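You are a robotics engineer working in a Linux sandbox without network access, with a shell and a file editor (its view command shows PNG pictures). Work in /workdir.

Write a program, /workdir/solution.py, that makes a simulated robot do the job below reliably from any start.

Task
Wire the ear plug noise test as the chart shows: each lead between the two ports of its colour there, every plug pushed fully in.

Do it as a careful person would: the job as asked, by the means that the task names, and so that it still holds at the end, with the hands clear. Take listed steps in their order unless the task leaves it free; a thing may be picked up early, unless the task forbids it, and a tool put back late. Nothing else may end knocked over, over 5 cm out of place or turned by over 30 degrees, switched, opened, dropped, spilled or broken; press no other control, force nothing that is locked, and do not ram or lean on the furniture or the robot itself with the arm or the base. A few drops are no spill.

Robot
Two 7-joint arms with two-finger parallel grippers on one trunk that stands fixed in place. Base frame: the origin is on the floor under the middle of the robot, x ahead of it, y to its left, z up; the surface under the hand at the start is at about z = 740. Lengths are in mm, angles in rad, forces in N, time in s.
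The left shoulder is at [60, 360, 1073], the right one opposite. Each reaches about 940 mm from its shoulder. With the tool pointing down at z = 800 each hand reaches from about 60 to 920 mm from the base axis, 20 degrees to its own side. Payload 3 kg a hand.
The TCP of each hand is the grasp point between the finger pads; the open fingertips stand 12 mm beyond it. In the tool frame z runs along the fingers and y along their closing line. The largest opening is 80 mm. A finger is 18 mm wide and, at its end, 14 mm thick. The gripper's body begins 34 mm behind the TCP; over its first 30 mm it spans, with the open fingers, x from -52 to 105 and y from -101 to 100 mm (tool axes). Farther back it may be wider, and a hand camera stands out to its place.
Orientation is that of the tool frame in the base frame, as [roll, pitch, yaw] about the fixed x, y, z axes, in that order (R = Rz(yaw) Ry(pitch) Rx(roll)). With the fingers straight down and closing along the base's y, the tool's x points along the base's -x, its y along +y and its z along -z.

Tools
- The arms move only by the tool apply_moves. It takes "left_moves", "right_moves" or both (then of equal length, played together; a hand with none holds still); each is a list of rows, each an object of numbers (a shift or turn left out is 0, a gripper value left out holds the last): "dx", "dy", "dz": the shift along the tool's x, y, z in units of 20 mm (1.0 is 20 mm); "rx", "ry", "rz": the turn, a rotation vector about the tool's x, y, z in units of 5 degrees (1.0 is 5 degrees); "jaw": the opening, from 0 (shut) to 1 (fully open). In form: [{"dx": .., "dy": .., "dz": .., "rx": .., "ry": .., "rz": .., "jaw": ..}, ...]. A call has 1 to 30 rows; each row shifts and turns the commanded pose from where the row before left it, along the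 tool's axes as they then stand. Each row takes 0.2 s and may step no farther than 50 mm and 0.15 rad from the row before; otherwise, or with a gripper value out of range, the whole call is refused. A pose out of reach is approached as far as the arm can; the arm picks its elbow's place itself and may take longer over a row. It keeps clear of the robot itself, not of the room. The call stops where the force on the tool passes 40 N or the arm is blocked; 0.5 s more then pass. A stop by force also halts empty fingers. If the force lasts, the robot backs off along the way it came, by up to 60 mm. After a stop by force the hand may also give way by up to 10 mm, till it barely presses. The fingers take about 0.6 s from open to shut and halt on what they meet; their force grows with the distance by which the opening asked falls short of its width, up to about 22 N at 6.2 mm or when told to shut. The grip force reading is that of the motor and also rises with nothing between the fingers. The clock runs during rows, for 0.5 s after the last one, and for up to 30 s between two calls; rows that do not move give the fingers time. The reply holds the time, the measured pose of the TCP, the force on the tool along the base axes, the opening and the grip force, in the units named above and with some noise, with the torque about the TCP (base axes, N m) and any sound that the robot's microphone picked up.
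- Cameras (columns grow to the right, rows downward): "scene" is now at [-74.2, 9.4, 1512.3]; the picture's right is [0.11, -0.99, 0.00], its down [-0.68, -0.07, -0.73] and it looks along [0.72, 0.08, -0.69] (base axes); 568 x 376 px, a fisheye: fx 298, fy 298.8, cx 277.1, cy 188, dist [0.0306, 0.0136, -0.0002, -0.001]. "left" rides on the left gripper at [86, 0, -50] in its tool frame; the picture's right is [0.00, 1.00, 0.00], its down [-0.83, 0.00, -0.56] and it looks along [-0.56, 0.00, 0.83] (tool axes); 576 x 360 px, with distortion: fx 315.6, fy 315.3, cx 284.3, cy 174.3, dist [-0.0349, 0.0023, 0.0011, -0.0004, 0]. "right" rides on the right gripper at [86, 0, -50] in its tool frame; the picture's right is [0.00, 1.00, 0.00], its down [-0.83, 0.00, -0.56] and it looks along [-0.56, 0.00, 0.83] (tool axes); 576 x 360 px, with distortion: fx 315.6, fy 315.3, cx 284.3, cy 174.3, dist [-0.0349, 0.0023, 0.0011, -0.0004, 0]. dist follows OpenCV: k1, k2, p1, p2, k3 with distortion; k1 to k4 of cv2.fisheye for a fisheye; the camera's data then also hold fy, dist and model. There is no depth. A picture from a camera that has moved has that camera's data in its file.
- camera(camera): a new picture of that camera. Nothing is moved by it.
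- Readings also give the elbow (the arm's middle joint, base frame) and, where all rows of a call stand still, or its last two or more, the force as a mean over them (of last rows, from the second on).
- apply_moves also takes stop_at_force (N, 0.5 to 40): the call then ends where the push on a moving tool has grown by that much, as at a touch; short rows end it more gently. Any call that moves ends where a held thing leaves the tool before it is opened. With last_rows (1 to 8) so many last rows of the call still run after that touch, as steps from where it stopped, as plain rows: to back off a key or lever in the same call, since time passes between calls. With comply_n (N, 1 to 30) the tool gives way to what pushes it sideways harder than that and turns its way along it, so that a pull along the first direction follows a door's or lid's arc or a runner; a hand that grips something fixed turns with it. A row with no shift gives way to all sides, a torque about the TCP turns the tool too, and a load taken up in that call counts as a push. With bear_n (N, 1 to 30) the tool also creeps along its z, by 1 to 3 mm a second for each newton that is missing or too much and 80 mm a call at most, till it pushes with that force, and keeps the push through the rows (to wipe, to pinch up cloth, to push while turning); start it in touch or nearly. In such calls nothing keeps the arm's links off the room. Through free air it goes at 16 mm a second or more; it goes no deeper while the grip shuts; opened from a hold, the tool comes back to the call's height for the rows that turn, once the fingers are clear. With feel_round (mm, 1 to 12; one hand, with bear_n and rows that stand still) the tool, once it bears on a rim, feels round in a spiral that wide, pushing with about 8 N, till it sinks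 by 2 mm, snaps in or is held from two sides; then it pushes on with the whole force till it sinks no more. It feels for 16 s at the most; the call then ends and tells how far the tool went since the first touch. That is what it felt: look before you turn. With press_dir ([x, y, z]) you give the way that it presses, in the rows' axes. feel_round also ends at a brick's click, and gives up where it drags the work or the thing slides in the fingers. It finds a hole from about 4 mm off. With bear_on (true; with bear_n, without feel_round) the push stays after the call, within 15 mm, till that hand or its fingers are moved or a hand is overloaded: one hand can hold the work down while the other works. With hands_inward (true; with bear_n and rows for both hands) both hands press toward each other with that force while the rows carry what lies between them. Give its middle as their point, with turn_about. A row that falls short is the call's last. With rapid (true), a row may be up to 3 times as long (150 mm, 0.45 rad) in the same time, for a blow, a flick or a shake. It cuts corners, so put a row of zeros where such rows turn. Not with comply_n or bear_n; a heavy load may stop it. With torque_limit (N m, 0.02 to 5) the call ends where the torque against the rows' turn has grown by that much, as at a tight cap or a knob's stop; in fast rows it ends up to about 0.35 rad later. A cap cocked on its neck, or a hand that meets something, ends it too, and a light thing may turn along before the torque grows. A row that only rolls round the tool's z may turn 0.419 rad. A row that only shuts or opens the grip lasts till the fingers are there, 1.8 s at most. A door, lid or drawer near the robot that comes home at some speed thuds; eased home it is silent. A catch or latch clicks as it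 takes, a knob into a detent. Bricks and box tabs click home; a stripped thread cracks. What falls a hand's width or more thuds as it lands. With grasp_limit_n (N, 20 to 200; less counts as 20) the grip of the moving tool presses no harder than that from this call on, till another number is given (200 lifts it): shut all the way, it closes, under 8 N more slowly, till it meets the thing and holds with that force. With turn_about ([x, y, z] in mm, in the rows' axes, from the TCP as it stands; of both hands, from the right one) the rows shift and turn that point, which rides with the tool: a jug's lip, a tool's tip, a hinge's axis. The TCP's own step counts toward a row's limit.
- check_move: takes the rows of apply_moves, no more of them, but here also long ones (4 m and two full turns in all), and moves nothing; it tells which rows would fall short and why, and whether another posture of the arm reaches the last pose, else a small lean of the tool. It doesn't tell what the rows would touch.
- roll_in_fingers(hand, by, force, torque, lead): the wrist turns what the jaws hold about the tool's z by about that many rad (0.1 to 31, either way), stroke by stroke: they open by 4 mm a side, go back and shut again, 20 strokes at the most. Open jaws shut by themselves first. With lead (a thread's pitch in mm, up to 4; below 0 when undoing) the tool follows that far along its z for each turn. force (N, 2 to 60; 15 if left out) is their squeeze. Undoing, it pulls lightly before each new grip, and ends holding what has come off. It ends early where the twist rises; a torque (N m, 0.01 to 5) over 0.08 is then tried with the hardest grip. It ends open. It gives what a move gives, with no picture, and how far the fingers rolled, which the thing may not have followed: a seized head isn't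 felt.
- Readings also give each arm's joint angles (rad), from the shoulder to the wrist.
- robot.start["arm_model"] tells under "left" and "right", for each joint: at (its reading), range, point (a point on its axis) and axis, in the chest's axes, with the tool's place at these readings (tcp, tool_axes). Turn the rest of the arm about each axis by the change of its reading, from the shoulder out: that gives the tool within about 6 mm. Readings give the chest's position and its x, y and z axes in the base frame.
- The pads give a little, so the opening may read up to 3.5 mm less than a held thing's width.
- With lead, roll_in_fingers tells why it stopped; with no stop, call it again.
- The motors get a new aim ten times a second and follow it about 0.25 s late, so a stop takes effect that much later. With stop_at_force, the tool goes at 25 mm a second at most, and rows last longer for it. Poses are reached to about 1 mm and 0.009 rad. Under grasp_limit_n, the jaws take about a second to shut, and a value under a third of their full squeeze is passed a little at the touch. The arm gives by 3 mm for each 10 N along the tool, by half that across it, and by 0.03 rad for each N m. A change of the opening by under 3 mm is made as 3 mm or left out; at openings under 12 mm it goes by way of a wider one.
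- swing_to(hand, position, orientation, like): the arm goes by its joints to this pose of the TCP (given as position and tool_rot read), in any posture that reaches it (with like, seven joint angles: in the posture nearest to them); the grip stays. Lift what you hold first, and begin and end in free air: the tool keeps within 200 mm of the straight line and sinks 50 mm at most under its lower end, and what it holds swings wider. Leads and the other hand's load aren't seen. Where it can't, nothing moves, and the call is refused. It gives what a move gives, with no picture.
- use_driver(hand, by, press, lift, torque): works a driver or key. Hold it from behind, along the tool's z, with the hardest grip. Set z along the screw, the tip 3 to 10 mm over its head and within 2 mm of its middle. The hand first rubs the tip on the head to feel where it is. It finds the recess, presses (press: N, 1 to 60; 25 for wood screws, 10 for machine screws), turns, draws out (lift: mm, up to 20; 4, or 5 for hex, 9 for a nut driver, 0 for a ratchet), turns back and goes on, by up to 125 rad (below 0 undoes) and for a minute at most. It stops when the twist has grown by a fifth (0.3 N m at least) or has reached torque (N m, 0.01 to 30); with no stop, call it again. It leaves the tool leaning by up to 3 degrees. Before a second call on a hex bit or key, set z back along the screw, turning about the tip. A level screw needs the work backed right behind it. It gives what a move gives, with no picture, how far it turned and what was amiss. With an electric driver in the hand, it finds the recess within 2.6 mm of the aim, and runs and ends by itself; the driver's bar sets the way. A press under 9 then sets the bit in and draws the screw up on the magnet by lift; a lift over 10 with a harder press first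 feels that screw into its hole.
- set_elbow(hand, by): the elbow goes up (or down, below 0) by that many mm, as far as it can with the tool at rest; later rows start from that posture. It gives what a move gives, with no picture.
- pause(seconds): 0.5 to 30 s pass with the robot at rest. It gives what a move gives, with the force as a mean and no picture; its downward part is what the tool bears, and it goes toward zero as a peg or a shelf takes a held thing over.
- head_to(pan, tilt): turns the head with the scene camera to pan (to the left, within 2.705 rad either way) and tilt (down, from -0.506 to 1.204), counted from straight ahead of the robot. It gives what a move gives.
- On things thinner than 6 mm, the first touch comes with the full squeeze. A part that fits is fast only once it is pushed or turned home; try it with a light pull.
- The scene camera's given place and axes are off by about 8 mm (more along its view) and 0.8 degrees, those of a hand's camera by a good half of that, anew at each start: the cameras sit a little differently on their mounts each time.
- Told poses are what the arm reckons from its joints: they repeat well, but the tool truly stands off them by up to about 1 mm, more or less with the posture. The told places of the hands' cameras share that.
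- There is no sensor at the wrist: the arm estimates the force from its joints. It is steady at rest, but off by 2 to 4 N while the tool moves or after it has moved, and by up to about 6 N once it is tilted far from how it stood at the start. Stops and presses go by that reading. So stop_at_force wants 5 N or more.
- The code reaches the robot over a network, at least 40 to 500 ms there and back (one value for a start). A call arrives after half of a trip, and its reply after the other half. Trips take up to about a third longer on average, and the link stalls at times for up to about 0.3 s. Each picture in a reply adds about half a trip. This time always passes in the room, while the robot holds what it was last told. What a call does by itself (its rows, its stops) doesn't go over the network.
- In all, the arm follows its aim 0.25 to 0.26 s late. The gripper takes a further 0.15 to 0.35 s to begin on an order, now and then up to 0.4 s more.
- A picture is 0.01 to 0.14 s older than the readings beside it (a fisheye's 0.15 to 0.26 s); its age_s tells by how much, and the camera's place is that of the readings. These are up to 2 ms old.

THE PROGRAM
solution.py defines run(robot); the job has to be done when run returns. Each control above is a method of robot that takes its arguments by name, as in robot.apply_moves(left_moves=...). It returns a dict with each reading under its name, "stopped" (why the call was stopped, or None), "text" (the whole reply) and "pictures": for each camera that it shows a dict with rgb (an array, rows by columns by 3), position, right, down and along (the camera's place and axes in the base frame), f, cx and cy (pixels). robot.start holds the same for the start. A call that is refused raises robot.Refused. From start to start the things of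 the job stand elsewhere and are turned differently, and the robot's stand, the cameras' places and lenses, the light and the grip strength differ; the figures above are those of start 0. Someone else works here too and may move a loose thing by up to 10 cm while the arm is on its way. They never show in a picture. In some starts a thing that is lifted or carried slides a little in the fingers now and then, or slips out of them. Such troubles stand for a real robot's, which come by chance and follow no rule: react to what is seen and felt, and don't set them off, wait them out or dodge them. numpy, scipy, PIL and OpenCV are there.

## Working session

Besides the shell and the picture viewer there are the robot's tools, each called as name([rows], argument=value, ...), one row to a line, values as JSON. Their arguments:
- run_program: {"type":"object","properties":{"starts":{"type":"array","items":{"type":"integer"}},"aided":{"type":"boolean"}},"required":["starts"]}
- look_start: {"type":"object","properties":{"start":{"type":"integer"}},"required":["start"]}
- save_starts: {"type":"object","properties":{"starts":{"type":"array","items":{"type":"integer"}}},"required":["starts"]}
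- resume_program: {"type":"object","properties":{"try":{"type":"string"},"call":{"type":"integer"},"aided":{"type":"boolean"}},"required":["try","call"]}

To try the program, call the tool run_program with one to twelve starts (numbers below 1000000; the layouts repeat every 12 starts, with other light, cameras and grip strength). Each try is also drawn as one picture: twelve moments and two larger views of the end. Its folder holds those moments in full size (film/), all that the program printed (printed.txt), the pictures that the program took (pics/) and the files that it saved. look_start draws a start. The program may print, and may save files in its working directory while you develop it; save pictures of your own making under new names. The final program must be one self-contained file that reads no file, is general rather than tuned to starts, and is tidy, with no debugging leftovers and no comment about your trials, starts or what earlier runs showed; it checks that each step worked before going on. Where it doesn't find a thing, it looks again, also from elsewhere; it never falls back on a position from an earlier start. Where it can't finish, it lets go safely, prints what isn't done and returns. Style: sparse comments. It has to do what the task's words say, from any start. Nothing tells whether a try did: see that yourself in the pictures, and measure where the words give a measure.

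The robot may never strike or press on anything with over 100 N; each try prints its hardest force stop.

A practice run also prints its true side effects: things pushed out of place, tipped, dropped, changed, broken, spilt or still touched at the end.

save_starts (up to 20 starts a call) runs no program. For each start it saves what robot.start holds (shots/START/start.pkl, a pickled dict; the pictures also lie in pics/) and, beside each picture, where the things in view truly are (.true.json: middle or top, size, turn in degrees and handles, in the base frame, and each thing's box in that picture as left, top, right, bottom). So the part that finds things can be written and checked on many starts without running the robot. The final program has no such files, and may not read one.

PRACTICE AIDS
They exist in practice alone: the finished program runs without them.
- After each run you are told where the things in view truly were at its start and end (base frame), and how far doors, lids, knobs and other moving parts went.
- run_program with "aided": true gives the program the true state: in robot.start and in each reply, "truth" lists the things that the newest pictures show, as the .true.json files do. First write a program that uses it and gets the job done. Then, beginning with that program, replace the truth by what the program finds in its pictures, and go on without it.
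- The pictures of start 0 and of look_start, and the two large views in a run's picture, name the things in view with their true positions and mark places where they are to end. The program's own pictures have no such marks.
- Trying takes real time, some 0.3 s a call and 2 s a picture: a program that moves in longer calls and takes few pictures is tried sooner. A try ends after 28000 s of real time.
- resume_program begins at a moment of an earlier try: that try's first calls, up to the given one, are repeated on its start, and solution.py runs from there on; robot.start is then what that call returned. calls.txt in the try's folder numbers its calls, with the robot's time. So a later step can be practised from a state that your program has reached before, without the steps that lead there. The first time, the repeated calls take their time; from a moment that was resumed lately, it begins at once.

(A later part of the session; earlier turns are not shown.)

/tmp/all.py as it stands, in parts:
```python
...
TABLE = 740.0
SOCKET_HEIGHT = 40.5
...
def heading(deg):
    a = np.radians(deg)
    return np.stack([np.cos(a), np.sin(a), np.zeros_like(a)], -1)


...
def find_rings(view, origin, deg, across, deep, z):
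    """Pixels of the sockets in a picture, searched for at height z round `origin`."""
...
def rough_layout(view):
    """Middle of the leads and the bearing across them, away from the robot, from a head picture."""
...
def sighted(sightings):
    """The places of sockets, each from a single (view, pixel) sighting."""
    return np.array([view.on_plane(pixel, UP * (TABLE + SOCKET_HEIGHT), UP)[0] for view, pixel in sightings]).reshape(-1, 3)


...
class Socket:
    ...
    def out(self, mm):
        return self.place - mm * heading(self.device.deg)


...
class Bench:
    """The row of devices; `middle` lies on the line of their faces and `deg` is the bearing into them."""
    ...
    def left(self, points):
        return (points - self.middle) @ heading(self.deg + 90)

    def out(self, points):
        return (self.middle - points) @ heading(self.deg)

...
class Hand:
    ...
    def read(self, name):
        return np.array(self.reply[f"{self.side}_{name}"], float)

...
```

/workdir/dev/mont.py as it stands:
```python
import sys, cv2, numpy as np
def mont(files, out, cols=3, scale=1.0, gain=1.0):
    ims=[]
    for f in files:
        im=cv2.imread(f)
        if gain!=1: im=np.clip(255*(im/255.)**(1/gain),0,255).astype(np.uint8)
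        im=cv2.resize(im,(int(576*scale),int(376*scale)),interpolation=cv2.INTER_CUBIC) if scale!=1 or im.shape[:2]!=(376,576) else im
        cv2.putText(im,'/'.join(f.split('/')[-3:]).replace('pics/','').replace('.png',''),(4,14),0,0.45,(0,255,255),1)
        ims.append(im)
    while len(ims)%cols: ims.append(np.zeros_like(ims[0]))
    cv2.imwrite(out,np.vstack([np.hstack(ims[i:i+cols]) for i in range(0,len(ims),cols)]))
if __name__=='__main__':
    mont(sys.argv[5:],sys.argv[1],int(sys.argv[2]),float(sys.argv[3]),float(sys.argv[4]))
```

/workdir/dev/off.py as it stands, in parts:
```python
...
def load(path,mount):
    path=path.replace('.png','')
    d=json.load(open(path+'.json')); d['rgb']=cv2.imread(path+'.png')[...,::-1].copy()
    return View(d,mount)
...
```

```bash
cd /workdir; cp -r src old/src_027; cat dev/sum.py | head -30; cat dev/pics.py; ls runs/027_start72 runs/027_start72/pics; cat runs/027_start72/log.txt | cut -c1-200 | head -50
```

```text
import sys,glob,re
for d in sys.argv[1:]:
    for r in sorted(glob.glob('/workdir/runs/%s*'%d)):
        print('==',r.split('/')[-1])
        for l in open(r+'/log.txt'):
            l=l.rstrip().replace('np.float64','')
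            if l.startswith('   play') and ('40 N' in l or 'blocked' in l): print(l[:260])
            elif l.startswith('   swing refused'): print(l[:200])
            elif l.startswith(('   play','  picture','   swing','  inspect ','MAP','  down')) and 'closer' not in l: continue
            else: print(re.sub(r' +',' ',l).replace("'",'')[:330])
        print(open(r+'/printed.txt').read()[-700:])
import sys,glob,subprocess
# pics.py run cols scale gain n...
r=glob.glob('/workdir/runs/%s*'%sys.argv[1])[0]
fs=[f for f in sorted(glob.glob(r+'/pics/*.png'),key=lambda f:int(f.split('/')[-1].split('_')[0])) if not f.split('/')[-1].startswith('000')]
sel=[fs[int(a)-1] if a.isdigit() else glob.glob(r+'/map%02d*.jpg'%int(a[1:]))[0] for a in sys.argv[5:]]
subprocess.run(['python3','/workdir/dev/mont.py','/tmp/m.png']+sys.argv[2:5]+sel)
runs/027_start72:
calls.txt
film
film.png
log.txt
pics
printed.txt
solution.py

runs/027_start72/pics:
000_left.json
000_left.png
000_right.json
000_right.png
000_scene.json
000_scene.png
006_scene.json
006_scene.png
008_left.json
008_left.png
011_left.json
011_left.png
013_left.json
013_left.png
015_left.json
015_left.png
018_left.json
018_left.png
020_left.json
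020_left.png
023_left.json
023_left.png
025_left.json
025_left.png
028_left.json
028_left.png
   play 12 {} [ 220.4 -379.4 1181.2] F [ 1.3  1.1 -0.8] op 80.2 q [ 0.2 -1.3 -0.2  2.7 -0.2  1.8  0.2]  
   play 9 {} [ 399.6  380.4 1150.9] F [-0.5  0.7 -0.4] op 80.2 q [-0.7 -0.8  0.5  2.5  0.3  1.4 -0.4]  
  picture 1 scene
   swing [ 0.2 -0.2 -0.1] [ 0.1 -0.2 -0.1] q [ 0.6 -0.2  0.   2.4 -0.   1.2 -0.2] 
  picture 2 left
   swing [-0.6 -1.1  0.2] [-0.1  0.  -0.1] q [ 0.1  0.1  0.1  2.1 -0.1  1.2 -0.5] 
  picture 3 left
   swing [-0.5 -0.7  0.3] [-0.1 -0.2  0.2] q [ 0.1  0.5 -0.2  1.4 -0.1  1.3 -0.9] 
  picture 4 left
   swing [-0.3 -0.2  0.3] [-0.  -0.1  0.3] q [ 0.   0.4 -0.2  1.6 -0.1  1.3 -0.9] 
  picture 5 left
   swing [-0.7 -0.8  0.4] [-0.2  0.   0.3] q [ 0.2 -0.  -0.1  2.2 -0.1  1.1 -0.6] 
  picture 6 left
   swing [-0.1 -0.3  0.6] [ 0.1 -0.1 -0.1] q [ 0.6 -0.3 -0.   2.5 -0.1  1.2 -0.2] 
  picture 7 left
   swing [0.1 0.9 0.3] [-0.  -0.1 -0.1] q [ 0.6 -0.   0.   2.2 -0.   1.2 -0.2] 
  picture 8 left
   swing [-0.6 -1.1  0. ] [-0.1  0.2  0.1] q [ 0.3  0.2 -0.1  1.9 -0.1  1.2 -0.5] 
  picture 9 left
   swing [ 0.3  0.3 -0.1] [-0.   0.  -0.1] q [ 0.1  0.7 -0.1  1.2 -0.1  1.4 -0.8] 
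  picture 10 left
```

View /workdir/runs/027_start72/film.png

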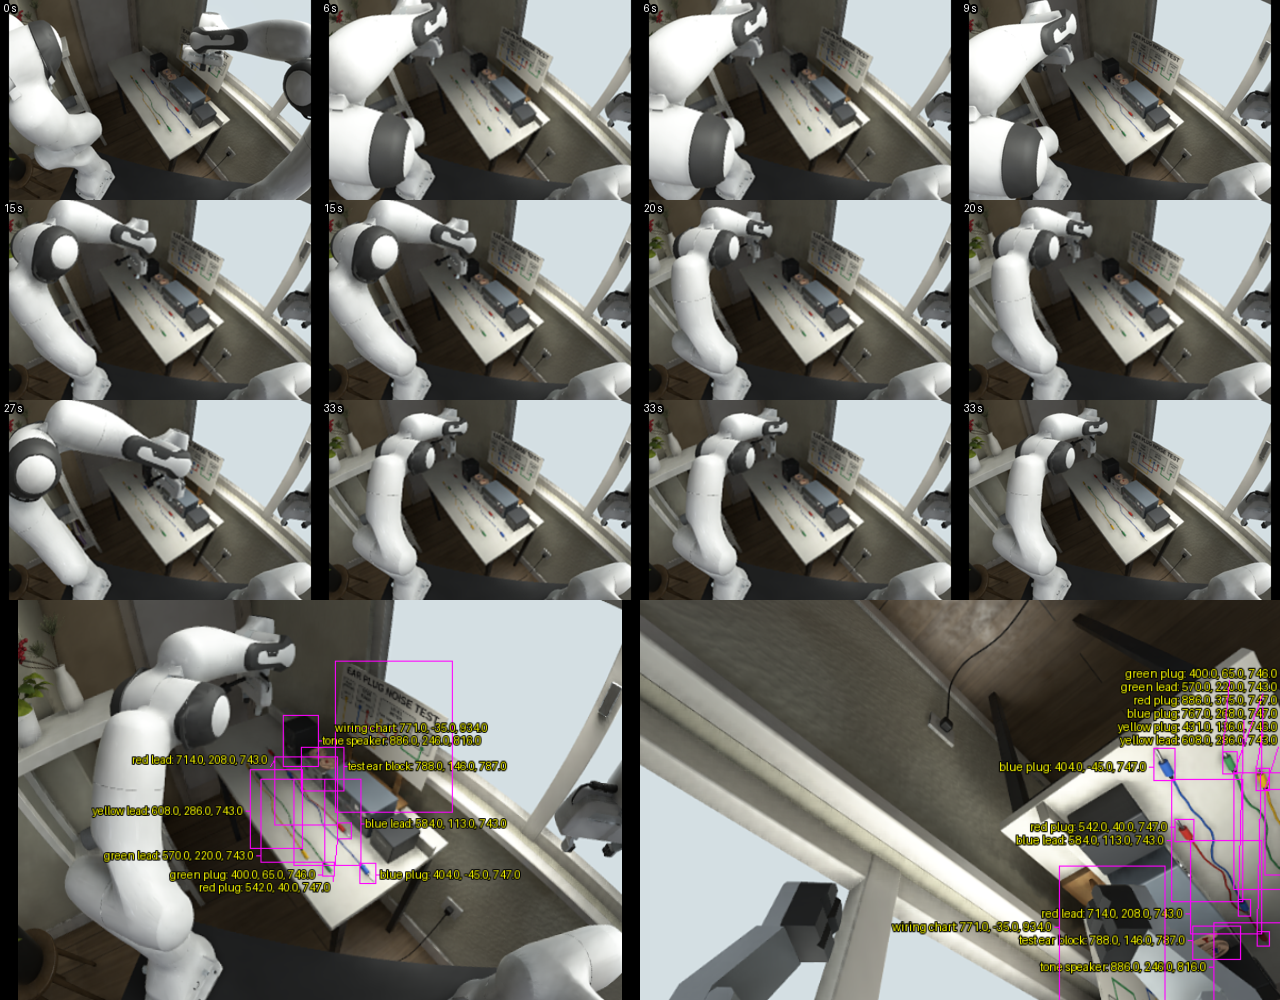

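```bash
cd /workdir; python3 dev/pics.py 027_start72 3 0.75 1 1 2 3 4 8 9 ; sed -n 60,157p src/a_geom.py; cat src/b_sock.py src/c_row.py
```

```text
def tool(deg, tilt):
    """Tool axes with the fingers leaning by `tilt` toward the bearing `deg`, the camera trailing."""
    angles = np.stack(np.broadcast_arrays(deg, np.negative(tilt)), -1)
    return Rotation.from_euler("ZY", angles, degrees=True).as_matrix() @ np.diag([-1.0, 1.0, -1.0])


def chroma(rgb):
    """Colour without brightness, taking the lighter half of the picture as grey."""
    r, g, b = np.moveaxis(np.log(cv2.GaussianBlur(rgb, (0, 0), 0.7) + 4), -1, 0)
    c = np.dstack([0.866 * (r - g), (r + g) / 2 - b])
    return c - np.median(c[g >= np.median(g)], 0)


def stand_out(c, width):
    """Chroma less that of the surroundings, so that only narrow things keep theirs."""
    coded = np.clip(c * 100 + 128, 0, 255).astype(np.uint8)
    return c - (np.dstack([cv2.medianBlur(coded[..., i].copy(), width) for i in (0, 1)]) - 127.5) / 100


def tint(c, colour):
    """How strongly the chroma `c` shows a colour: about 1 on it, 0.3 at its edge."""
    hue, tolerance, full = PIGMENTS[colour]
    off = np.abs(wrap(np.degrees(np.arctan2(c[..., 1], c[..., 0])) - hue))
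    return (np.hypot(c[..., 0], c[..., 1]) / full * np.clip(3 - 2 * off / tolerance, 0, 1)).astype(np.float32)


class View:
    """A picture with its camera; `mount` is the shared correction of the camera's told place."""

    def __init__(self, pic, mount):
        self.pic, self.mount = pic, mount
        self.rgb = np.asarray(pic["rgb"], np.float32)
        self.log = np.log(cv2.GaussianBlur(self.rgb.mean(2), (0, 0), 0.6) + 8)
        self.chroma = chroma(self.rgb)
        self.told = np.array(pic["position"], float)
        self.told_axes = Rotation.from_matrix(np.column_stack([pic["right"], pic["down"], pic["along"]])).as_matrix()
        self.dist = np.array(pic["dist"], float)
        self.fisheye = pic["model"] == "fisheye"
        self.K = np.array([[pic["f"], 0, pic["cx"]], [0, pic["fy"], pic["cy"]], [0, 0, 1]], float)

    @property
    def eye(self):
        return self.told + self.told_axes @ self.mount[:3]

    @property
    def axes(self):
        return self.told_axes @ Rotation.from_rotvec(self.mount[3:]).as_matrix()

    def project(self, points):
        q = (np.asarray(points, float) - self.eye) @ self.axes
        x, y, z, k = q[..., 0], q[..., 1], q[..., 2], self.dist
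        if self.fisheye:
            r = np.maximum(np.hypot(x, y), 1e-9)
            t = np.arctan2(r, z)
            s = t * (1 + t**2 * (k[0] + t**2 * (k[1] + t**2 * (k[2] + t**2 * k[3])))) / r
            a, b = x * s, y * s
        else:
            z = np.maximum(z, 0.3 * np.hypot(x, y) + 1e-3)
            x, y = x / z, y / z
            r2 = np.minimum(x * x + y * y, 3.0)
            s = 1 + r2 * (k[0] + r2 * (k[1] + r2 * k[4]))
            a = x * s + 2 * k[2] * x * y + k[3] * (r2 + 2 * x * x)
            b = y * s + k[2] * (r2 + 2 * y * y) + 2 * k[3] * x * y
        return np.stack([self.K[0, 0] * a + self.K[0, 2], self.K[1, 1] * b + self.K[1, 2]], -1)

    def rays(self, pixels):
        undistort = cv2.fisheye.undistortPoints if self.fisheye else cv2.undistortPoints
        xy = undistort(np.asarray(pixels, float).reshape(-1, 1, 2), self.K, self.dist)[:, 0]
        d = np.column_stack([xy, np.ones(len(xy))]) @ self.axes.T
        return d / np.linalg.norm(d, axis=1, keepdims=True)

    def on_plane(self, pixels, point, normal):
        d = self.rays(pixels)
        return self.eye + d * ((point - self.eye) @ normal / (d @ normal))[:, None]

    def shows(self, points, margin=4):
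        """True where points fall in the picture, clear of the band that the fingers may cover."""
        u, v = np.moveaxis(self.project(points), -1, 0)
        h, w = self.log.shape
        return (u > margin) & (u < w - margin) & (v > margin) & (v < (h if self.fisheye else 0.77 * h) - margin)

    def sample(self, image, points):
        return lookup(image, self.project(points))


def lookup(image, pixels):
    flat = np.asarray(pixels, np.float32).reshape(-1, 2)
    padded = np.zeros((-(-len(flat) // 1024) * 1024, 2), np.float32)
    padded[:len(flat)] = flat
    out = cv2.remap(image, padded.reshape(-1, 1024, 2), None, cv2.INTER_LINEAR, borderMode=cv2.BORDER_REPLICATE)
    return out.reshape((-1,) + image.shape[2:])[:len(flat)].reshape(pixels.shape[:-1] + image.shape[2:])


def lattice(origin, ex, xs, ey, ys):
    return origin + np.asarray(xs)[None, :, None] * ex + np.asarray(ys)[:, None, None] * ey


def ring_score(view, centres, deg):
    """How much each point looks like the middle of a socket on an upright face (about 1 at best)."""
    mid = view.project(centres)
    side, up = view.project(centres + heading(deg + 90)) - mid, view.project(centres + UP) - mid
    total = 0
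    for t in np.arange(20) * np.pi / 10:
        spoke = side * np.cos(t) + up * np.sin(t)
        core, small, wide, gap, rim = (lookup(view.log, mid + r * spoke) for r in (0.5, 2.6, 3.9, 7.4, RING))
        total = total + 1.2 * np.tanh((rim - gap) / 0.1) + 0.8 * np.tanh((np.maximum(small, wide) - np.maximum(gap, core)) / 0.1)
    return total / 40


def ring_centre(view, centre, deg):
    """The pixel about which the socket near `centre` is most nearly round, and how round that is."""
    t = np.arange(60) * np.pi / 30
    spokes = np.cos(t)[:, None] * heading(deg + 90) + np.sin(t)[:, None] * UP
    radii = np.arange(1.0, 12.6, 0.25)
    for _ in range(8):
        points = centre + spokes[:, None] * radii[:, None]
        polar = view.sample(view.log, points)
        polar = polar - ndimage.gaussian_filter1d(polar, 6, axis=1, mode="nearest")
        profile = np.median(polar, 0)
        slope = np.gradient(profile, radii)
        likeness = polar @ profile / (np.linalg.norm(polar, axis=1) * np.linalg.norm(profile) + 1e-9)
        shift = -(polar @ slope) / (np.maximum(polar @ profile / (profile @ profile + 1e-9), 0.5) * (slope @ slope) + 1e-9)
        weight = np.clip(likeness - 0.3, 0.01, 1) * view.shows(points[:, -1], 0)
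        design = np.column_stack([np.cos(t), np.sin(t), np.ones(len(t))])
        fit = np.zeros(3)
        for _ in range(3):
            w = weight / np.sqrt(1 + ((shift - design @ fit) / 0.4) ** 2)
            fit = np.linalg.lstsq(design * w[:, None], shift * w, rcond=None)[0]
        centre = centre + np.clip(fit[0], -1, 1) * heading(deg + 90) + np.clip(fit[1], -1, 1) * UP
    return view.project(centre), float(np.percentile(likeness, 45))


def find_rings(view, origin, deg, across, deep, z):
    """Pixels of the sockets in a picture, searched for at height z round `origin`."""
    points = lattice(at_height(origin, z), heading(deg + 90), np.arange(-across, across, 0.9),
                     heading(deg), np.arange(-deep, deep, 1.5))
    seen = view.shows(points, 14) & ((points - view.eye) @ heading(deg) > 60)
    if not seen.any():
        return []
    score = np.zeros(seen.shape)
    score[seen] = ring_score(view, points[seen], deg)
    peaks = (score == ndimage.maximum_filter(score, 25)) & (score > 0.4)
    return [ring_centre(view, p, deg) + (s,) for p, s in zip(points[peaks], score[peaks])]



def peaks(image, spacing, least):
    """Rows and columns of the local maxima, strongest first."""
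    rows, cols = np.nonzero((image == ndimage.maximum_filter(image, spacing)) & (image > least))
    order = np.argsort(-image[rows, cols])
    return rows[order], cols[order]


def rough_layout(view):
    """Middle of the leads and the bearing across them, away from the robot, from a head picture."""
    points = lattice(UP * (TABLE + 6), heading(0), np.arange(150, 1100, 2.0), heading(90), np.arange(-900, 900, 2.0))
    c = cv2.GaussianBlur(view.sample(view.chroma, points), (0, 0), 2.0)
    narrow, pairs = stand_out(c, 21), []
    for colour in PIGMENTS:
        strength = np.minimum(tint(narrow, colour), tint(c, colour)) * view.shows(points)
        rows, cols = peaks(strength, 15, 0.12)
        spots = list(zip(points[rows[:4], cols[:4]], strength[rows[:4], cols[:4]]))
        ends = [(min(sa, sb), a, b) for i, (a, sa) in enumerate(spots) for b, sb in spots[:i]
                if 250 < np.linalg.norm(a - b) < 520]
        if ends:
            pairs.append(max(ends, key=lambda e: e[0])[1:])
    if len(pairs) < 2:
        return None
    pairs = np.array(pairs)
    middles, spans = pairs.mean(1), pairs[:, 0] - pairs[:, 1]
    spans /= np.linalg.norm(spans, axis=1, keepdims=True)
    alike = (np.abs(spans @ spans.T) > 0.8) & (np.linalg.norm(middles[:, None] - middles, axis=2) < 230)
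    group = alike[alike.sum(1).argmax()]
    if group.sum() < 2:
        return None
    middle, across = middles[group].mean(0), np.linalg.svd(spans[group, :2])[2][1]
    return at_height(middle, TABLE), bearing(across * np.sign(across @ middle[:2]))


def sighted(sightings):
    """The places of sockets, each from a single (view, pixel) sighting."""
    return np.array([view.on_plane(pixel, UP * (TABLE + SOCKET_HEIGHT), UP)[0] for view, pixel in sightings]).reshape(-1, 3)


def level(sightings, mount):
    """Shifts the camera's `mount` up or down until the sightings of each socket fall together."""
    def bunching(height):
        mount[1] = height
        return np.exp(-(pdist(sighted(sightings)) / 9) ** 2).sum()

    mount[1] = max(mount[1] + np.arange(-18, 19, 1.5), key=bunching)


def gather(sightings):
    """Groups sightings by socket; gives each group with its place."""
    groups = []
    for (view, pixel), place in zip(sightings, sighted(sightings)):
        gaps = [np.linalg.norm(np.mean(g[1], 0) - place) for g in groups]
        if not gaps or min(gaps) > 25:
            groups.append(([], []))
            gaps.append(0)
        seen, places = groups[int(np.argmin(gaps))]
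        seen.append((view, pixel))
        places.append(place)
    return [(seen, np.mean(places, 0)) for seen, places in groups if len(seen) > 1]


def adjust(groups, mount=None):
    """Places of the sockets that best explain the sightings; refines the camera's `mount` too, if given."""
    free = 0 if mount is None else 6

    def errors(x):
        if free:
            mount[:] = x[:6]
        places = x[free:].reshape(-1, 3)
        pixels = [view.project(place) - pixel for (seen, _), place in zip(groups, places) for view, pixel in seen]
        priors = [(places[:, 2] - TABLE - SOCKET_HEIGHT) / 1.5, x[:free] / np.repeat([12, 0.02], 3)[:free]]
        return np.concatenate(pixels + priors)

    start = np.concatenate(([mount] if free else []) + [place for _, place in groups])
    best = least_squares(errors, start, loss="soft_l1", f_scale=0.6, x_scale="jac").x
    errors(best)
    return best[free:].reshape(-1, 3)


def face_bearing(views, middle, width, guess):
    """The bearing into a device's face at which its print agrees best between the views."""
    views = [v for v in views if v.shows(middle, 20)]
    xs, zs = np.arange(4 - width / 2, width / 2 - 4, 0.6), np.arange(-35, 30, 0.6)

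    def agreement(deg):
        points = lattice(middle, heading(deg + 90), xs, UP, zs)
        prints = []
        for view in views:
            patch = view.sample(view.log, points)
            patch = cv2.GaussianBlur(patch, (0, 0), 1.0) - cv2.GaussianBlur(patch, (0, 0), 3.5)
            patch = np.tanh(patch / 0.06) * view.shows(points)
            prints.append(patch.ravel() / (np.linalg.norm(patch) + 1e-9))
        return np.sum(np.sum(prints, 0) ** 2)

    for step in (3.0, 0.5):
        tries = guess + step * np.arange(-7, 8)
        guess = tries[np.argmax([agreement(deg) for deg in tries])]
    return guess
```

View /tmp/m.png

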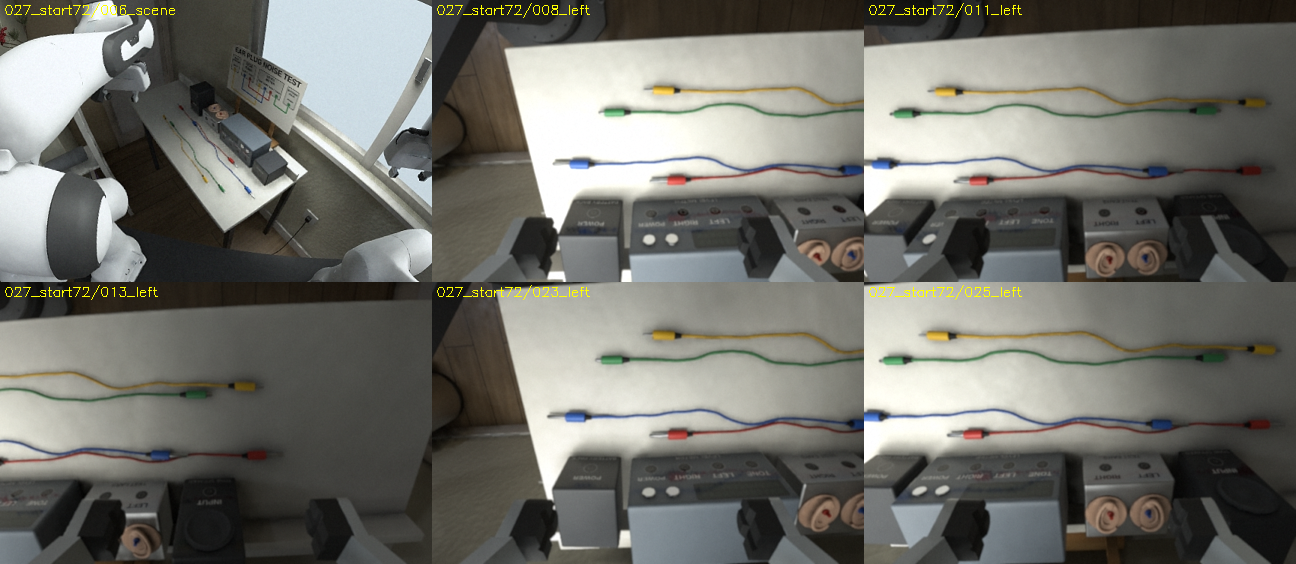

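```bash
cd /workdir; cat dev/off.py; cat dev/t31.py; cat dev/ed.py
```

```text
import sys,glob,json,re,importlib.util,pickle
import numpy as np, cv2
np.set_printoptions(precision=2,suppress=True,linewidth=200)
src=''.join(open(f).read() for f in sorted(glob.glob('/workdir/src/*.py')))
open('/tmp/all.py','w').write(src)
exec(compile(src,'/tmp/all.py','exec'))
def load(path,mount):
    path=path.replace('.png','')
    d=json.load(open(path+'.json')); d['rgb']=cv2.imread(path+'.png')[...,::-1].copy()
    return View(d,mount)
def save(f,im): cv2.imwrite(f,np.ascontiguousarray(np.clip(im,0,255).astype(np.uint8)[...,::-1]) if im.ndim==3 else im)
def truth(s):
    T={}
    for c in ['scene','left','right']:
        for t in json.load(open('/workdir/shots/%d/pics/000_%s.true.json'%(s%12,c)))['things']:
            if 'size' in t: T[(t['name'],tuple(t['centre']))]=t
    return list(T.values())
def tile(ims,cols):
    h=max(i.shape[0] for i in ims); w=max(i.shape[1] for i in ims)
    ims=[np.pad(i,((0,h-i.shape[0]),(0,w-i.shape[1]),(0,0))) for i in ims]
    while len(ims)%cols: ims.append(np.zeros_like(ims[0]))
    return np.vstack([np.hstack(ims[i:i+cols]) for i in range(0,len(ims),cols)])
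COL=dict(red=(255,0,0),yellow=(255,255,0),green=(0,255,0),blue=(0,120,255))
def drawmap(M):
    im=np.zeros(M.points.shape,np.float32)
    for i,v in enumerate(M.sources): im[M.source==i]=v.sample(v.rgb,M.points[M.source==i])*.7*M.seen[M.source==i][:,None]
    for k in PIGMENTS: im[M.gaps[k]==0]=np.array(COL[k])*.75
    im[M.gap_aloft==0]=im[M.gap_aloft==0]*.6+100
    im=np.ascontiguousarray(im.astype(np.uint8))
    I=lambda p: tuple(int(round(x)) for x in M.cell(p))
    for p in M.plugs:
        cv2.arrowedLine(im,I(p.middle),I(p.middle+50*heading(p.deg)),(255,255,255),1)
        for q in p.cable[::2]: cv2.circle(im,I(q),1,(255,255,255),-1)
    return im
def bench008(s):
    P=np.load('dev/ports%d.npy'%s); m=np.array([t for t in truth(s) if t['name']=='level meter'][0]['centre'])
    if len(P)==7: P=np.vstack([at_height(m+340*heading(45)+52*heading(135),780.5),P])
    b=Bench(at_height(P.mean(0),740),-45.); i=0
    for d in b.devices:
        p=P[i:i+len(d.sockets)]; i+=len(p); d.face=p.mean(0); d.deg=bearing(p[0]-p[-1])-90 if len(p)>1 else -45
    b.align()
    for so,c in zip(b.sockets,'yellow blue red yellow blue red green green'.split()): so.colour=c
    return b
def runpics(run):
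    r=glob.glob('/workdir/runs/%s*'%run)[0]; L=open(r+'/log.txt').read()
    mount=np.array(eval(re.findall(r'mount (\[.*\])',L)[0]))
    fs=[f for f in sorted(glob.glob(r+'/pics/*.png'),key=lambda f:int(f.split('/')[-1].split('_')[0])) if not f.split('/')[-1].startswith('000')]
    return r,L,mount,fs
def state(run,n,filled=None):
    """bench and views of map number n"""
    r,L,mount,fs=runpics(run)
    st=pickle.load(open(glob.glob(r+'/map%02d*.pkl'%n)[0],'rb'))
    b=Bench(st['middle'],st['deg'])
    b.limits=st['limits']
    for d,(f,deg) in zip(b.devices,st['devices']): d.face,d.deg=f,deg
    for s,(c,f,h) in zip(b.sockets,st['sockets']): s.colour,s.filled,s.home=c,f,h
    return b,[load(fs[i-1],mount) for i in st['views']],st
# what would the job choose at these maps?  t31.py run n n ...
exec(open('/workdir/dev/off.py').read())
import time
class H:
    def can_reach(self,p): return True
def job_at(run,n):
    b,views,st=state(run,n)
    M=TableMap(b,views[:3],views[3] if len(views)>3 else None)
    J=Job.__new__(Job); J.bench,J.table,J.hand=b,M,H()
    J.failures,J.presses,J.tried=Counter(),Counter(),defaultdict(list); J.order=st.get('order',[st.get('wiring')])
    return J
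def say(J,c):
    b=J.bench
    if c is None: return 'NONE'
    p,st=c; t='%s(%.0f,%.0f)'%(p.colour,b.left(p.middle),b.out(p.middle))
    if st.lay:
        lay=st.lay; d=lay.deg+180*(not st.forward); q=lay.place+(st.overhang+25)*heading(d)
        return 'fetch %s over %d tilt %d cost %.1f %s to (%.0f,%.0f,%.0f)'%(t,st.overhang,st.pose.tilt,st.cost,'REGRIP'*bool(st.regrip),b.left(q),b.out(q),wrap(d-b.deg))
    return 'grip %s skew %.0f tilt %d behind %d -> %s'%(t,wrap(st.pose.deg-p.deg),st.pose.tilt,st.overhang+40,J.socket_for(p).name)
if __name__=='__main__':
  ims=[]
  for a in sys.argv[1:]:
    if '_' in a: run=a; continue
    t=time.time(); J=job_at(run,int(a)); c=J.choose(); b,M=J.bench,J.table
    print(run,a,' '.join('%s(%.0f,%.0f)%s%s'%(p.colour[0],b.left(p.middle),b.out(p.middle),'?'*(not p.score),'E%d'%M.enclosed(p) if M.enclosed(p) else '') for p in M.plugs),'|',''.join(k[0] for k in J.order),say(J,c),'%.1fs'%(time.time()-t))
    im=drawmap(M); I=lambda p: tuple(int(round(x)) for x in M.cell(p))
    for g in M.loops.values(): im[(g>0)&(g<1.5)]=(255,0,255)
    if c and c[1].lay:
        st=c[1]; d=st.lay.deg+180*(not st.forward); q=st.lay.place+(st.overhang+25)*heading(d)
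        cv2.circle(im,I(st.pose.place),8,(255,0,255),2); cv2.arrowedLine(im,I(q-25*heading(d)),I(q+25*heading(d)),(0,255,255),2)
    cv2.putText(im,run[4:]+' '+a,(150,330),0,0.7,(255,255,255),2); ims.append(im[:340,130:1000])
  save('/tmp/m.png',cv2.resize(tile(ims,2),None,fx=.8,fy=.8,interpolation=cv2.INTER_AREA))
def sub(f,a,b,n=1):
    s=open(f).read(); assert s.count(a)>=1,(f,a); assert n!=1 or s.count(a)==1,(f,a,s.count(a)); open(f,'w').write(s.replace(a,b))
def between(f,start,end,new):
    s=open(f).read(); i=s.index(start); j=s.index(end,i) if end else len(s); open(f,'w').write(s[:i]+new+s[j:])
A,E,D,G,H,J='src/a_geom.py','src/e_map.py','src/d_bench.py','src/g_hand.py','src/h_plan.py','src/i_job.py'
```

```bash
cd /workdir; cat > dev/t32.py <<'E'
exec(open('/workdir/dev/off.py').read())
for run in sys.argv[1:]:
    r=glob.glob('/workdir/runs/%s*'%run)[0]
    fs=[f for f in sorted(glob.glob(r+'/pics/*.png'),key=lambda f:int(f.split('/')[-1].split('_')[0])) if not f.split('/')[-1].startswith('000')]
    lay=rough_layout(load(fs[0],np.zeros(6))); b=Bench(lay[0]+100*heading(lay[1]),lay[1])
    print(run,b.middle,'%.1f'%b.deg)
    for f in fs[1:4]:
        v=load(f,np.zeros(6))
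        R=find_rings(v,b.middle,b.deg,440,130,TABLE+SOCKET_HEIGHT)
        print('  ',' '.join('(%.0f,%.0f l%.2f s%.2f)'%(b.left(p),b.out(p),l,s) for (px,l,s) in R for p in sighted([(v,px)]) if l>0.6))
E
python3 dev/t32.py 027_start72 027_start73 027_start74 027_start75 027_start78| cut -c1-420
```

```text
027_start72 [688.  145.7 740. ] -47.4
   
   
   
027_start73 [727.4 189.9 740. ] -42.7
   (-326,22 l0.87 s0.57) (12,2 l0.96 s0.64) (70,0 l0.94 s0.57) (-221,-1 l0.96 s0.74) (-170,-3 l0.95 s0.53)
   (-118,16 l0.69 s0.44) (18,4 l0.98 s0.74) (-215,1 l0.93 s0.68) (77,2 l0.96 s0.81)
   (71,24 l0.77 s0.40) (23,5 l0.94 s0.71) (82,3 l0.81 s0.42) (-109,-3 l0.89 s0.52)
027_start74 [763.7  93.  740. ] -47.7
   (-35,45 l0.92 s0.45) (-85,42 l0.91 s0.53) (-136,39 l0.93 s0.52) (-187,35 l0.95 s0.53) (61,30 l0.88 s0.50)
   (-82,41 l0.93 s0.50) (-133,38 l0.94 s0.52) (125,38 l0.91 s0.48) (-185,34 l0.94 s0.43) (66,31 l0.90 s0.57)
   
027_start75 [677.4  74.  740. ] -44.6
   
   (-241,8 l0.72 s0.44) (-153,5 l0.93 s0.79) (-102,-1 l0.93 s0.51)
   (-154,6 l0.95 s0.71) (-102,1 l0.93 s0.62)
027_start78 [727.8  80.4 740. ] -45.3
   (-41,15 l0.95 s0.80) (11,16 l0.92 s0.77) (-146,14 l0.96 s0.82) (-94,15 l0.96 s0.87) (-254,13 l0.94 s0.88) (109,7 l0.96 s0.61)
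   (281,37 l0.89 s0.59) (-96,14 l0.97 s0.72) (-43,14 l0.97 s0.87) (9,15 l0.97 s0.84) (-149,13 l0.95 s0.88) (-257,12 l0.92 s0.51) (168,6 l0.97 s0.78) (107,6 l0.97 s0.84)
   (279,36 l0.95 s0.69) (-46,13 l0.94 s0.68) (7,13 l0.95 s0.58) (-99,12 l0.92 s0.59) (166,5 l0.98 s0.80) (105,4 l0.96 s0.88)
```

```bash
cd /workdir; python3 dev/sum.py 027_start73 | grep -v "ring off\|push back\|shut in\|inspect closer" | cut -c1-230 | sed -n 12,200p
```

```text
 level meter [638. 77.3 780.4] -45.0
limits (array([-328., 30.]), array([489., 238.]))
options [(r, 323, 61, 38, 1, 0), (r, -134, 69, -129, 1, 0), (y, 350, 170, 61, 2, 0), (y, -89, 38, -124, 2, 0), (g, 255, 222, 72, 0, 0), (g, -189, 157, -136, 0, 0), (b, 188, 30, 24, 0, 0), (b, -260, 120, -143, 0, 0)]
 lay blue at (158, 212, 39)
 pinch 131.0 51.0 deg -37 tilt 16 open 57 over 36 fwd True cost 4.9
options [(r, 323, 61, 38, 0, 0), (r, -133, 70, -129, 0, 0), (y, 350, 170, 61, 1, 0), (y, -89, 38, -124, 1, 0), (g, 255, 222, 72, 1, 0), (g, -190, 157, -137, 1, 0), (b, 146, 235, 83, 0, 0), (b, -288, 95, -125, 0, 0)]
 lay red at (-52, 202, -125)
 pinch -82.0 77.0 deg -81 tilt 24 open 39 over 28 fwd True cost 4.4
options [(r, -43, 202, -122, 0, 0), (r, 340, 27, 10, 0, 0), (y, 351, 171, 60, 1, 0), (y, -84, 23, -108, 1, 0), (g, 255, 222, 73, 2, 0), (g, -189, 157, -136, 2, 0), (b, 147, 235, 83, 0, 0), (b, -288, 94, -127, 0, 0)]
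 grip blue -283.0 96.0 -111 skew 15 tilt 24 behind 21 -> level meter LEFT back 0
 held [-4.3 0.2 2.9] 0.52
 held [-5.5 0.1 3.2] 0.49
 held [-4.1 0.5 3. ] 0.49
 poke 0 0 depth 3.2 side -0.4 up -0.3
 again depth 3.4 True F [0.1 0.4 0.8]
 poke 0 2 depth -3.7 side -0.2 up -0.5
 again depth 3.3 False F [-0.8 -0.2 2.3]
 pushed level meter LEFT slid -28.9 short 8.5
 press in level meter LEFT [20. -1. 2.]
 push [-1.1 -0.2 0.2] snap F [-16.3 -1.3 1.1]
 pushed level meter LEFT snap slid -5.1 short 0.0
options [(r, -50, 202, -126, 0, 0), (r, 340, 26, 8, 0, 0), (y, 351, 170, 60, 2, 0), (y, -84, 23, -109, 2, 0), (g, 255, 222, 73, 1, 0), (g, -190, 157, -137, 1, 0), (b, 133, 228, 81, 0, 0)]
 lay blue at (187, 85, -21) regrip
 pinch 139.0 233.0 deg 81 tilt 0 open 22 over -32 fwd True cost 0.2
SETBACK the hand did not get to where it was sent
options [(r, 216, 115, -11, 0, 0), (y, 350, 170, 59, 1, 0), (y, -84, 23, -107, 1, 0), (g, 255, 222, 72, 2, 0), (g, -190, 157, -138, 2, 0), (b, 195, 116, -29, 0, 0)]
 lay blue at (217, 82, 3)
 pinch 130.0 210.0 deg 52 tilt 8 open 25 over 96 fwd True cost 4.0
   play 1 {} [641.2 368.7 753.9] F [0.2 1.6 1.2] op 17.9 q [ 0.4  0.7 -0.4  2.1  0.4  0.3  0.7]  stopped in row 1 (left hand): the force on the tool passed its limit at 40 N (the readings are from after the stop); the commanded po
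SETBACK the blue lead is not in the fingers
options [(r, 218, 127, -14, 0, 0), (y, 351, 171, 54, 1, 0), (y, -84, 23, -108, 1, 0), (g, 255, 222, 72, 2, 0), (g, -190, 157, -137, 2, 0), (b, 196, 130, -37, 0, 0)]
SETBACK the blue lead cant be taken where it was meant to be
options [(r, 218, 127, -13, 0, 0), (y, 351, 171, 54, 1, 0), (y, -84, 23, -108, 1, 0), (g, 255, 222, 72, 1, 0), (g, -190, 157, -136, 1, 0), (b, 196, 130, -37, 0, 0)]
SETBACK the blue lead cant be taken where it was meant to be
options [(r, 218, 126, -14, 0, 0), (y, 351, 171, 54, 1, 0), (y, -84, 23, -107, 1, 0), (g, 255, 222, 73, 2, 0), (g, -190, 157, -138, 2, 0), (b, 196, 130, -38, 0, 0)]
 lay yellow at (-9, 69, -84)
 pinch -13.0 62.0 deg -81 tilt 24 open 25 over 56 fwd True cost 3.5
options [(r, 211, 132, -13, 0, 0), (y, 361, 156, 37, 2, 0), (y, -4, 72, -36, 2, 0), (g, 254, 222, 72, 2, 0), (g, -189, 157, -138, 2, 0), (b, 190, 134, -38, 0, 0)]
 grip yellow -6.0 86.0 -36 skew 0 tilt 31 behind 27 -> level meter TONE back 0
 held [-2.3 0.7 -0.8] 0.55
 poke 0 0 depth 4.4 side 0.1 up -0.5
 again depth 9.0 False F [-8.1 -0.1 -1.4]
 push [0.3 0. 0. ] snap F [-10.5 -0.9 -1.3]
 pushed level meter TONE snap slid -3.7 short 0.0
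options [(r, 211, 131, -12, 0, 0), (y, 362, 158, 34, 0, 0), (g, 255, 222, 72, 3, 0), (g, -189, 157, -138, 3, 0), (b, 190, 134, -39, 0, 0)]
 grip green -179.0 157.0 -137 skew 0 tilt 31 behind 27 -> level meter POWER back 0
 held [2.3 0.8 0.6] 0.54
 poke 0 0 depth 0.7 side -0.4 up 0.7
 again depth 3.3 False F [-1.1 1.9 0. ]
 push [-1.4 0.4 -0.7] snap F [-14. -0.2 0.7]
 pushed level meter POWER snap slid -5.4 short 0.0
options [(r, 211, 131, -11, 0, 0), (y, 362, 158, 34, 1, 0), (g, 230, 209, 56, 2, 0), (b, 189, 134, -37, 0, 0)]
 lay green at (131, 140, 4) regrip
 pinch 240.0 212.0 deg 56 tilt 0 open 19 over -35 fwd True cost 0.8
 regrip: off [-0.7 0.4 0.9]
 grip green 122.0 148.0 4 skew -52 tilt 31 behind 27 -> battery pack POWER back 0
SETBACK the green lead is not in the fingers
options [(r, 104, 170, -10, 1, 0), (y, 362, 160, 29, 0, 0), (g, 147, 156, 13, 0, 0), (b, 97, 148, -43, 0, 0)]
 lay green at (36, 197, 9) regrip
 pinch 156.0 151.0 deg 9 tilt 0 open 19 over -35 fwd True cost 1.5
 regrip: off [ 0.2 -0.2 0.7]
 grip green 26.0 204.0 9 skew -1 tilt 31 behind 27 -> battery pack POWER back 0
 held [10.1 0.8 2.7] 0.52
 poke 0 0 depth 1.8 side 0.2 up 0.5
 again depth 2.2 True F [-0.6 0.8 -0.6]
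 poke 0 2 depth 2.0 side 0.1 up 0.2
 again depth 2.3 True F [-1.6 2.2 0.6]
 poke 0 -2 depth 2.5 side 0.7 up -0.3
 again depth 3.5 True F [-2.6 0.5 -4. ]
 poke 0 4 depth 1.8 side -0.3 up 0.9
 again depth 2.0 True F [-0.3 0.6 -0.8]
 poke 0 -4 depth 4.0 side 0.2 up 0.7
 again depth 4.2 True F [-1.1 2. -0.5]
 poke 2 0 depth 2.1 side 0.1 up 1.1
 again depth 2.3 True F [-1.4 -0.9 -0.3]
 poke -2 0 depth 2.1 side -0.0 up 1.0
 again depth 2.4 True F [-0.8 1. -1.1]
 poke 0 -6 depth 4.5 side -0.2 up 0.9
 again depth 4.5 True F [-2.2 1.7 -0.4]
 poke 0 6 depth 2.7 side 0.2 up -0.2
 again depth 3.0 True F [-0.6 1.8 -2. ]
 trouble with plug in hand: the green plug missed the battery pack POWER socket
SETBACK the green plug missed the battery pack POWER socket
 battery pack [501.5 -59.3 780.1] -45.0
options [(y, 362, 160, 29, 0, 0), (g, 36, 190, -7, 0, 0), (b, -181, 215, 59, 0, 0)]
 grip blue -192.0 213.0 57 skew 0 tilt 31 behind 27 -> test ears LEFT back 0
 held [0.7 0.8 2. ] 0.76
 poke 0 0 depth 2.3 side -0.1 up 1.4
 again depth 8.6 False F [-2.1 -0.3 0.2]
 push [-0.3 0.2 -1. ] snap F [-13.5 -3.6 1.9]
 pushed test ears LEFT snap slid -4.3 short 0.0
options [(y, 362, 159, 29, 0, 0), (g, 39, 196, -27, 0, 0)]
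 grip green 35.0 207.0 -28 skew 0 tilt 31 behind 27 -> battery pack POWER back 0
 held [-3.8 0.5 2.8] 0.54
 poke 0 0 depth 0.5 side -0.1 up 0.4
 again depth 4.0 False F [-1.7 -0.1 0.6]
 push [-0.8 -0. 0. ] snap F [-14.4 1.5 5.4]
 pushed battery pack POWER snap slid -4.8 short 0.0
options [(y, 362, 159, 29, 0, 0)]
 grip yellow 350.0 163.0 29 skew 0 tilt 31 behind 27 -> speaker INPUT back 0
 held [-4.4 0.2 -0.5] 0.67
 held [-5.9 0.9 0.3] 0.67
 poke 0 0 depth -0.1 side -0.2 up 0.4
 again depth 4.8 False F [-8.7 -2.9 0.3]
 push [-4.8 -0.1 -0.3] snap F [-8.8 -2.6 2.6]
 pushed speaker INPUT snap slid -8.8 short 2.3
options []
options []
options []
Setback: the hand did not get to where it was sent
Setback: the blue lead is not in the fingers
Setback: the blue lead can't be taken where it was meant to be
Setback: the blue lead can't be taken where it was meant to be
Setback: the green lead is not in the fingers
Setback: the green plug missed the battery pack POWER socket
Not done: no plug is seated in test ears RIGHT, level meter RIGHT
```

```bash
cd /workdir; ls runs/027_start73/*.jpg | xargs -n1 basename | tr '\n' ' '; python3 dev/pics.py 027_start73 2 0.75 1 m5 m8 m10 m12 m18 m20 m24 m26
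```

```text
map01_survey.jpg map02_close.jpg map03_survey.jpg map04_close.jpg map05_survey.jpg map06_close.jpg map07_survey.jpg map08_survey.jpg map09_close.jpg map10_survey.jpg map11_close.jpg map12_survey.jpg map13_close.jpg map14_survey.jpg map15_close.jpg map16_survey.jpg map17_close.jpg map18_survey.jpg map19_close.jpg map20_survey.jpg map21_close.jpg map22_survey.jpg map23_close.jpg map24_survey.jpg map25_close.jpg map26_survey.jpg map27_close.jpg map28_survey.jpg map29_close.jpg map30_survey.jpg map31_close.jpg map32_survey.jpg map33_survey.jpg map34_survey.jpg 
```

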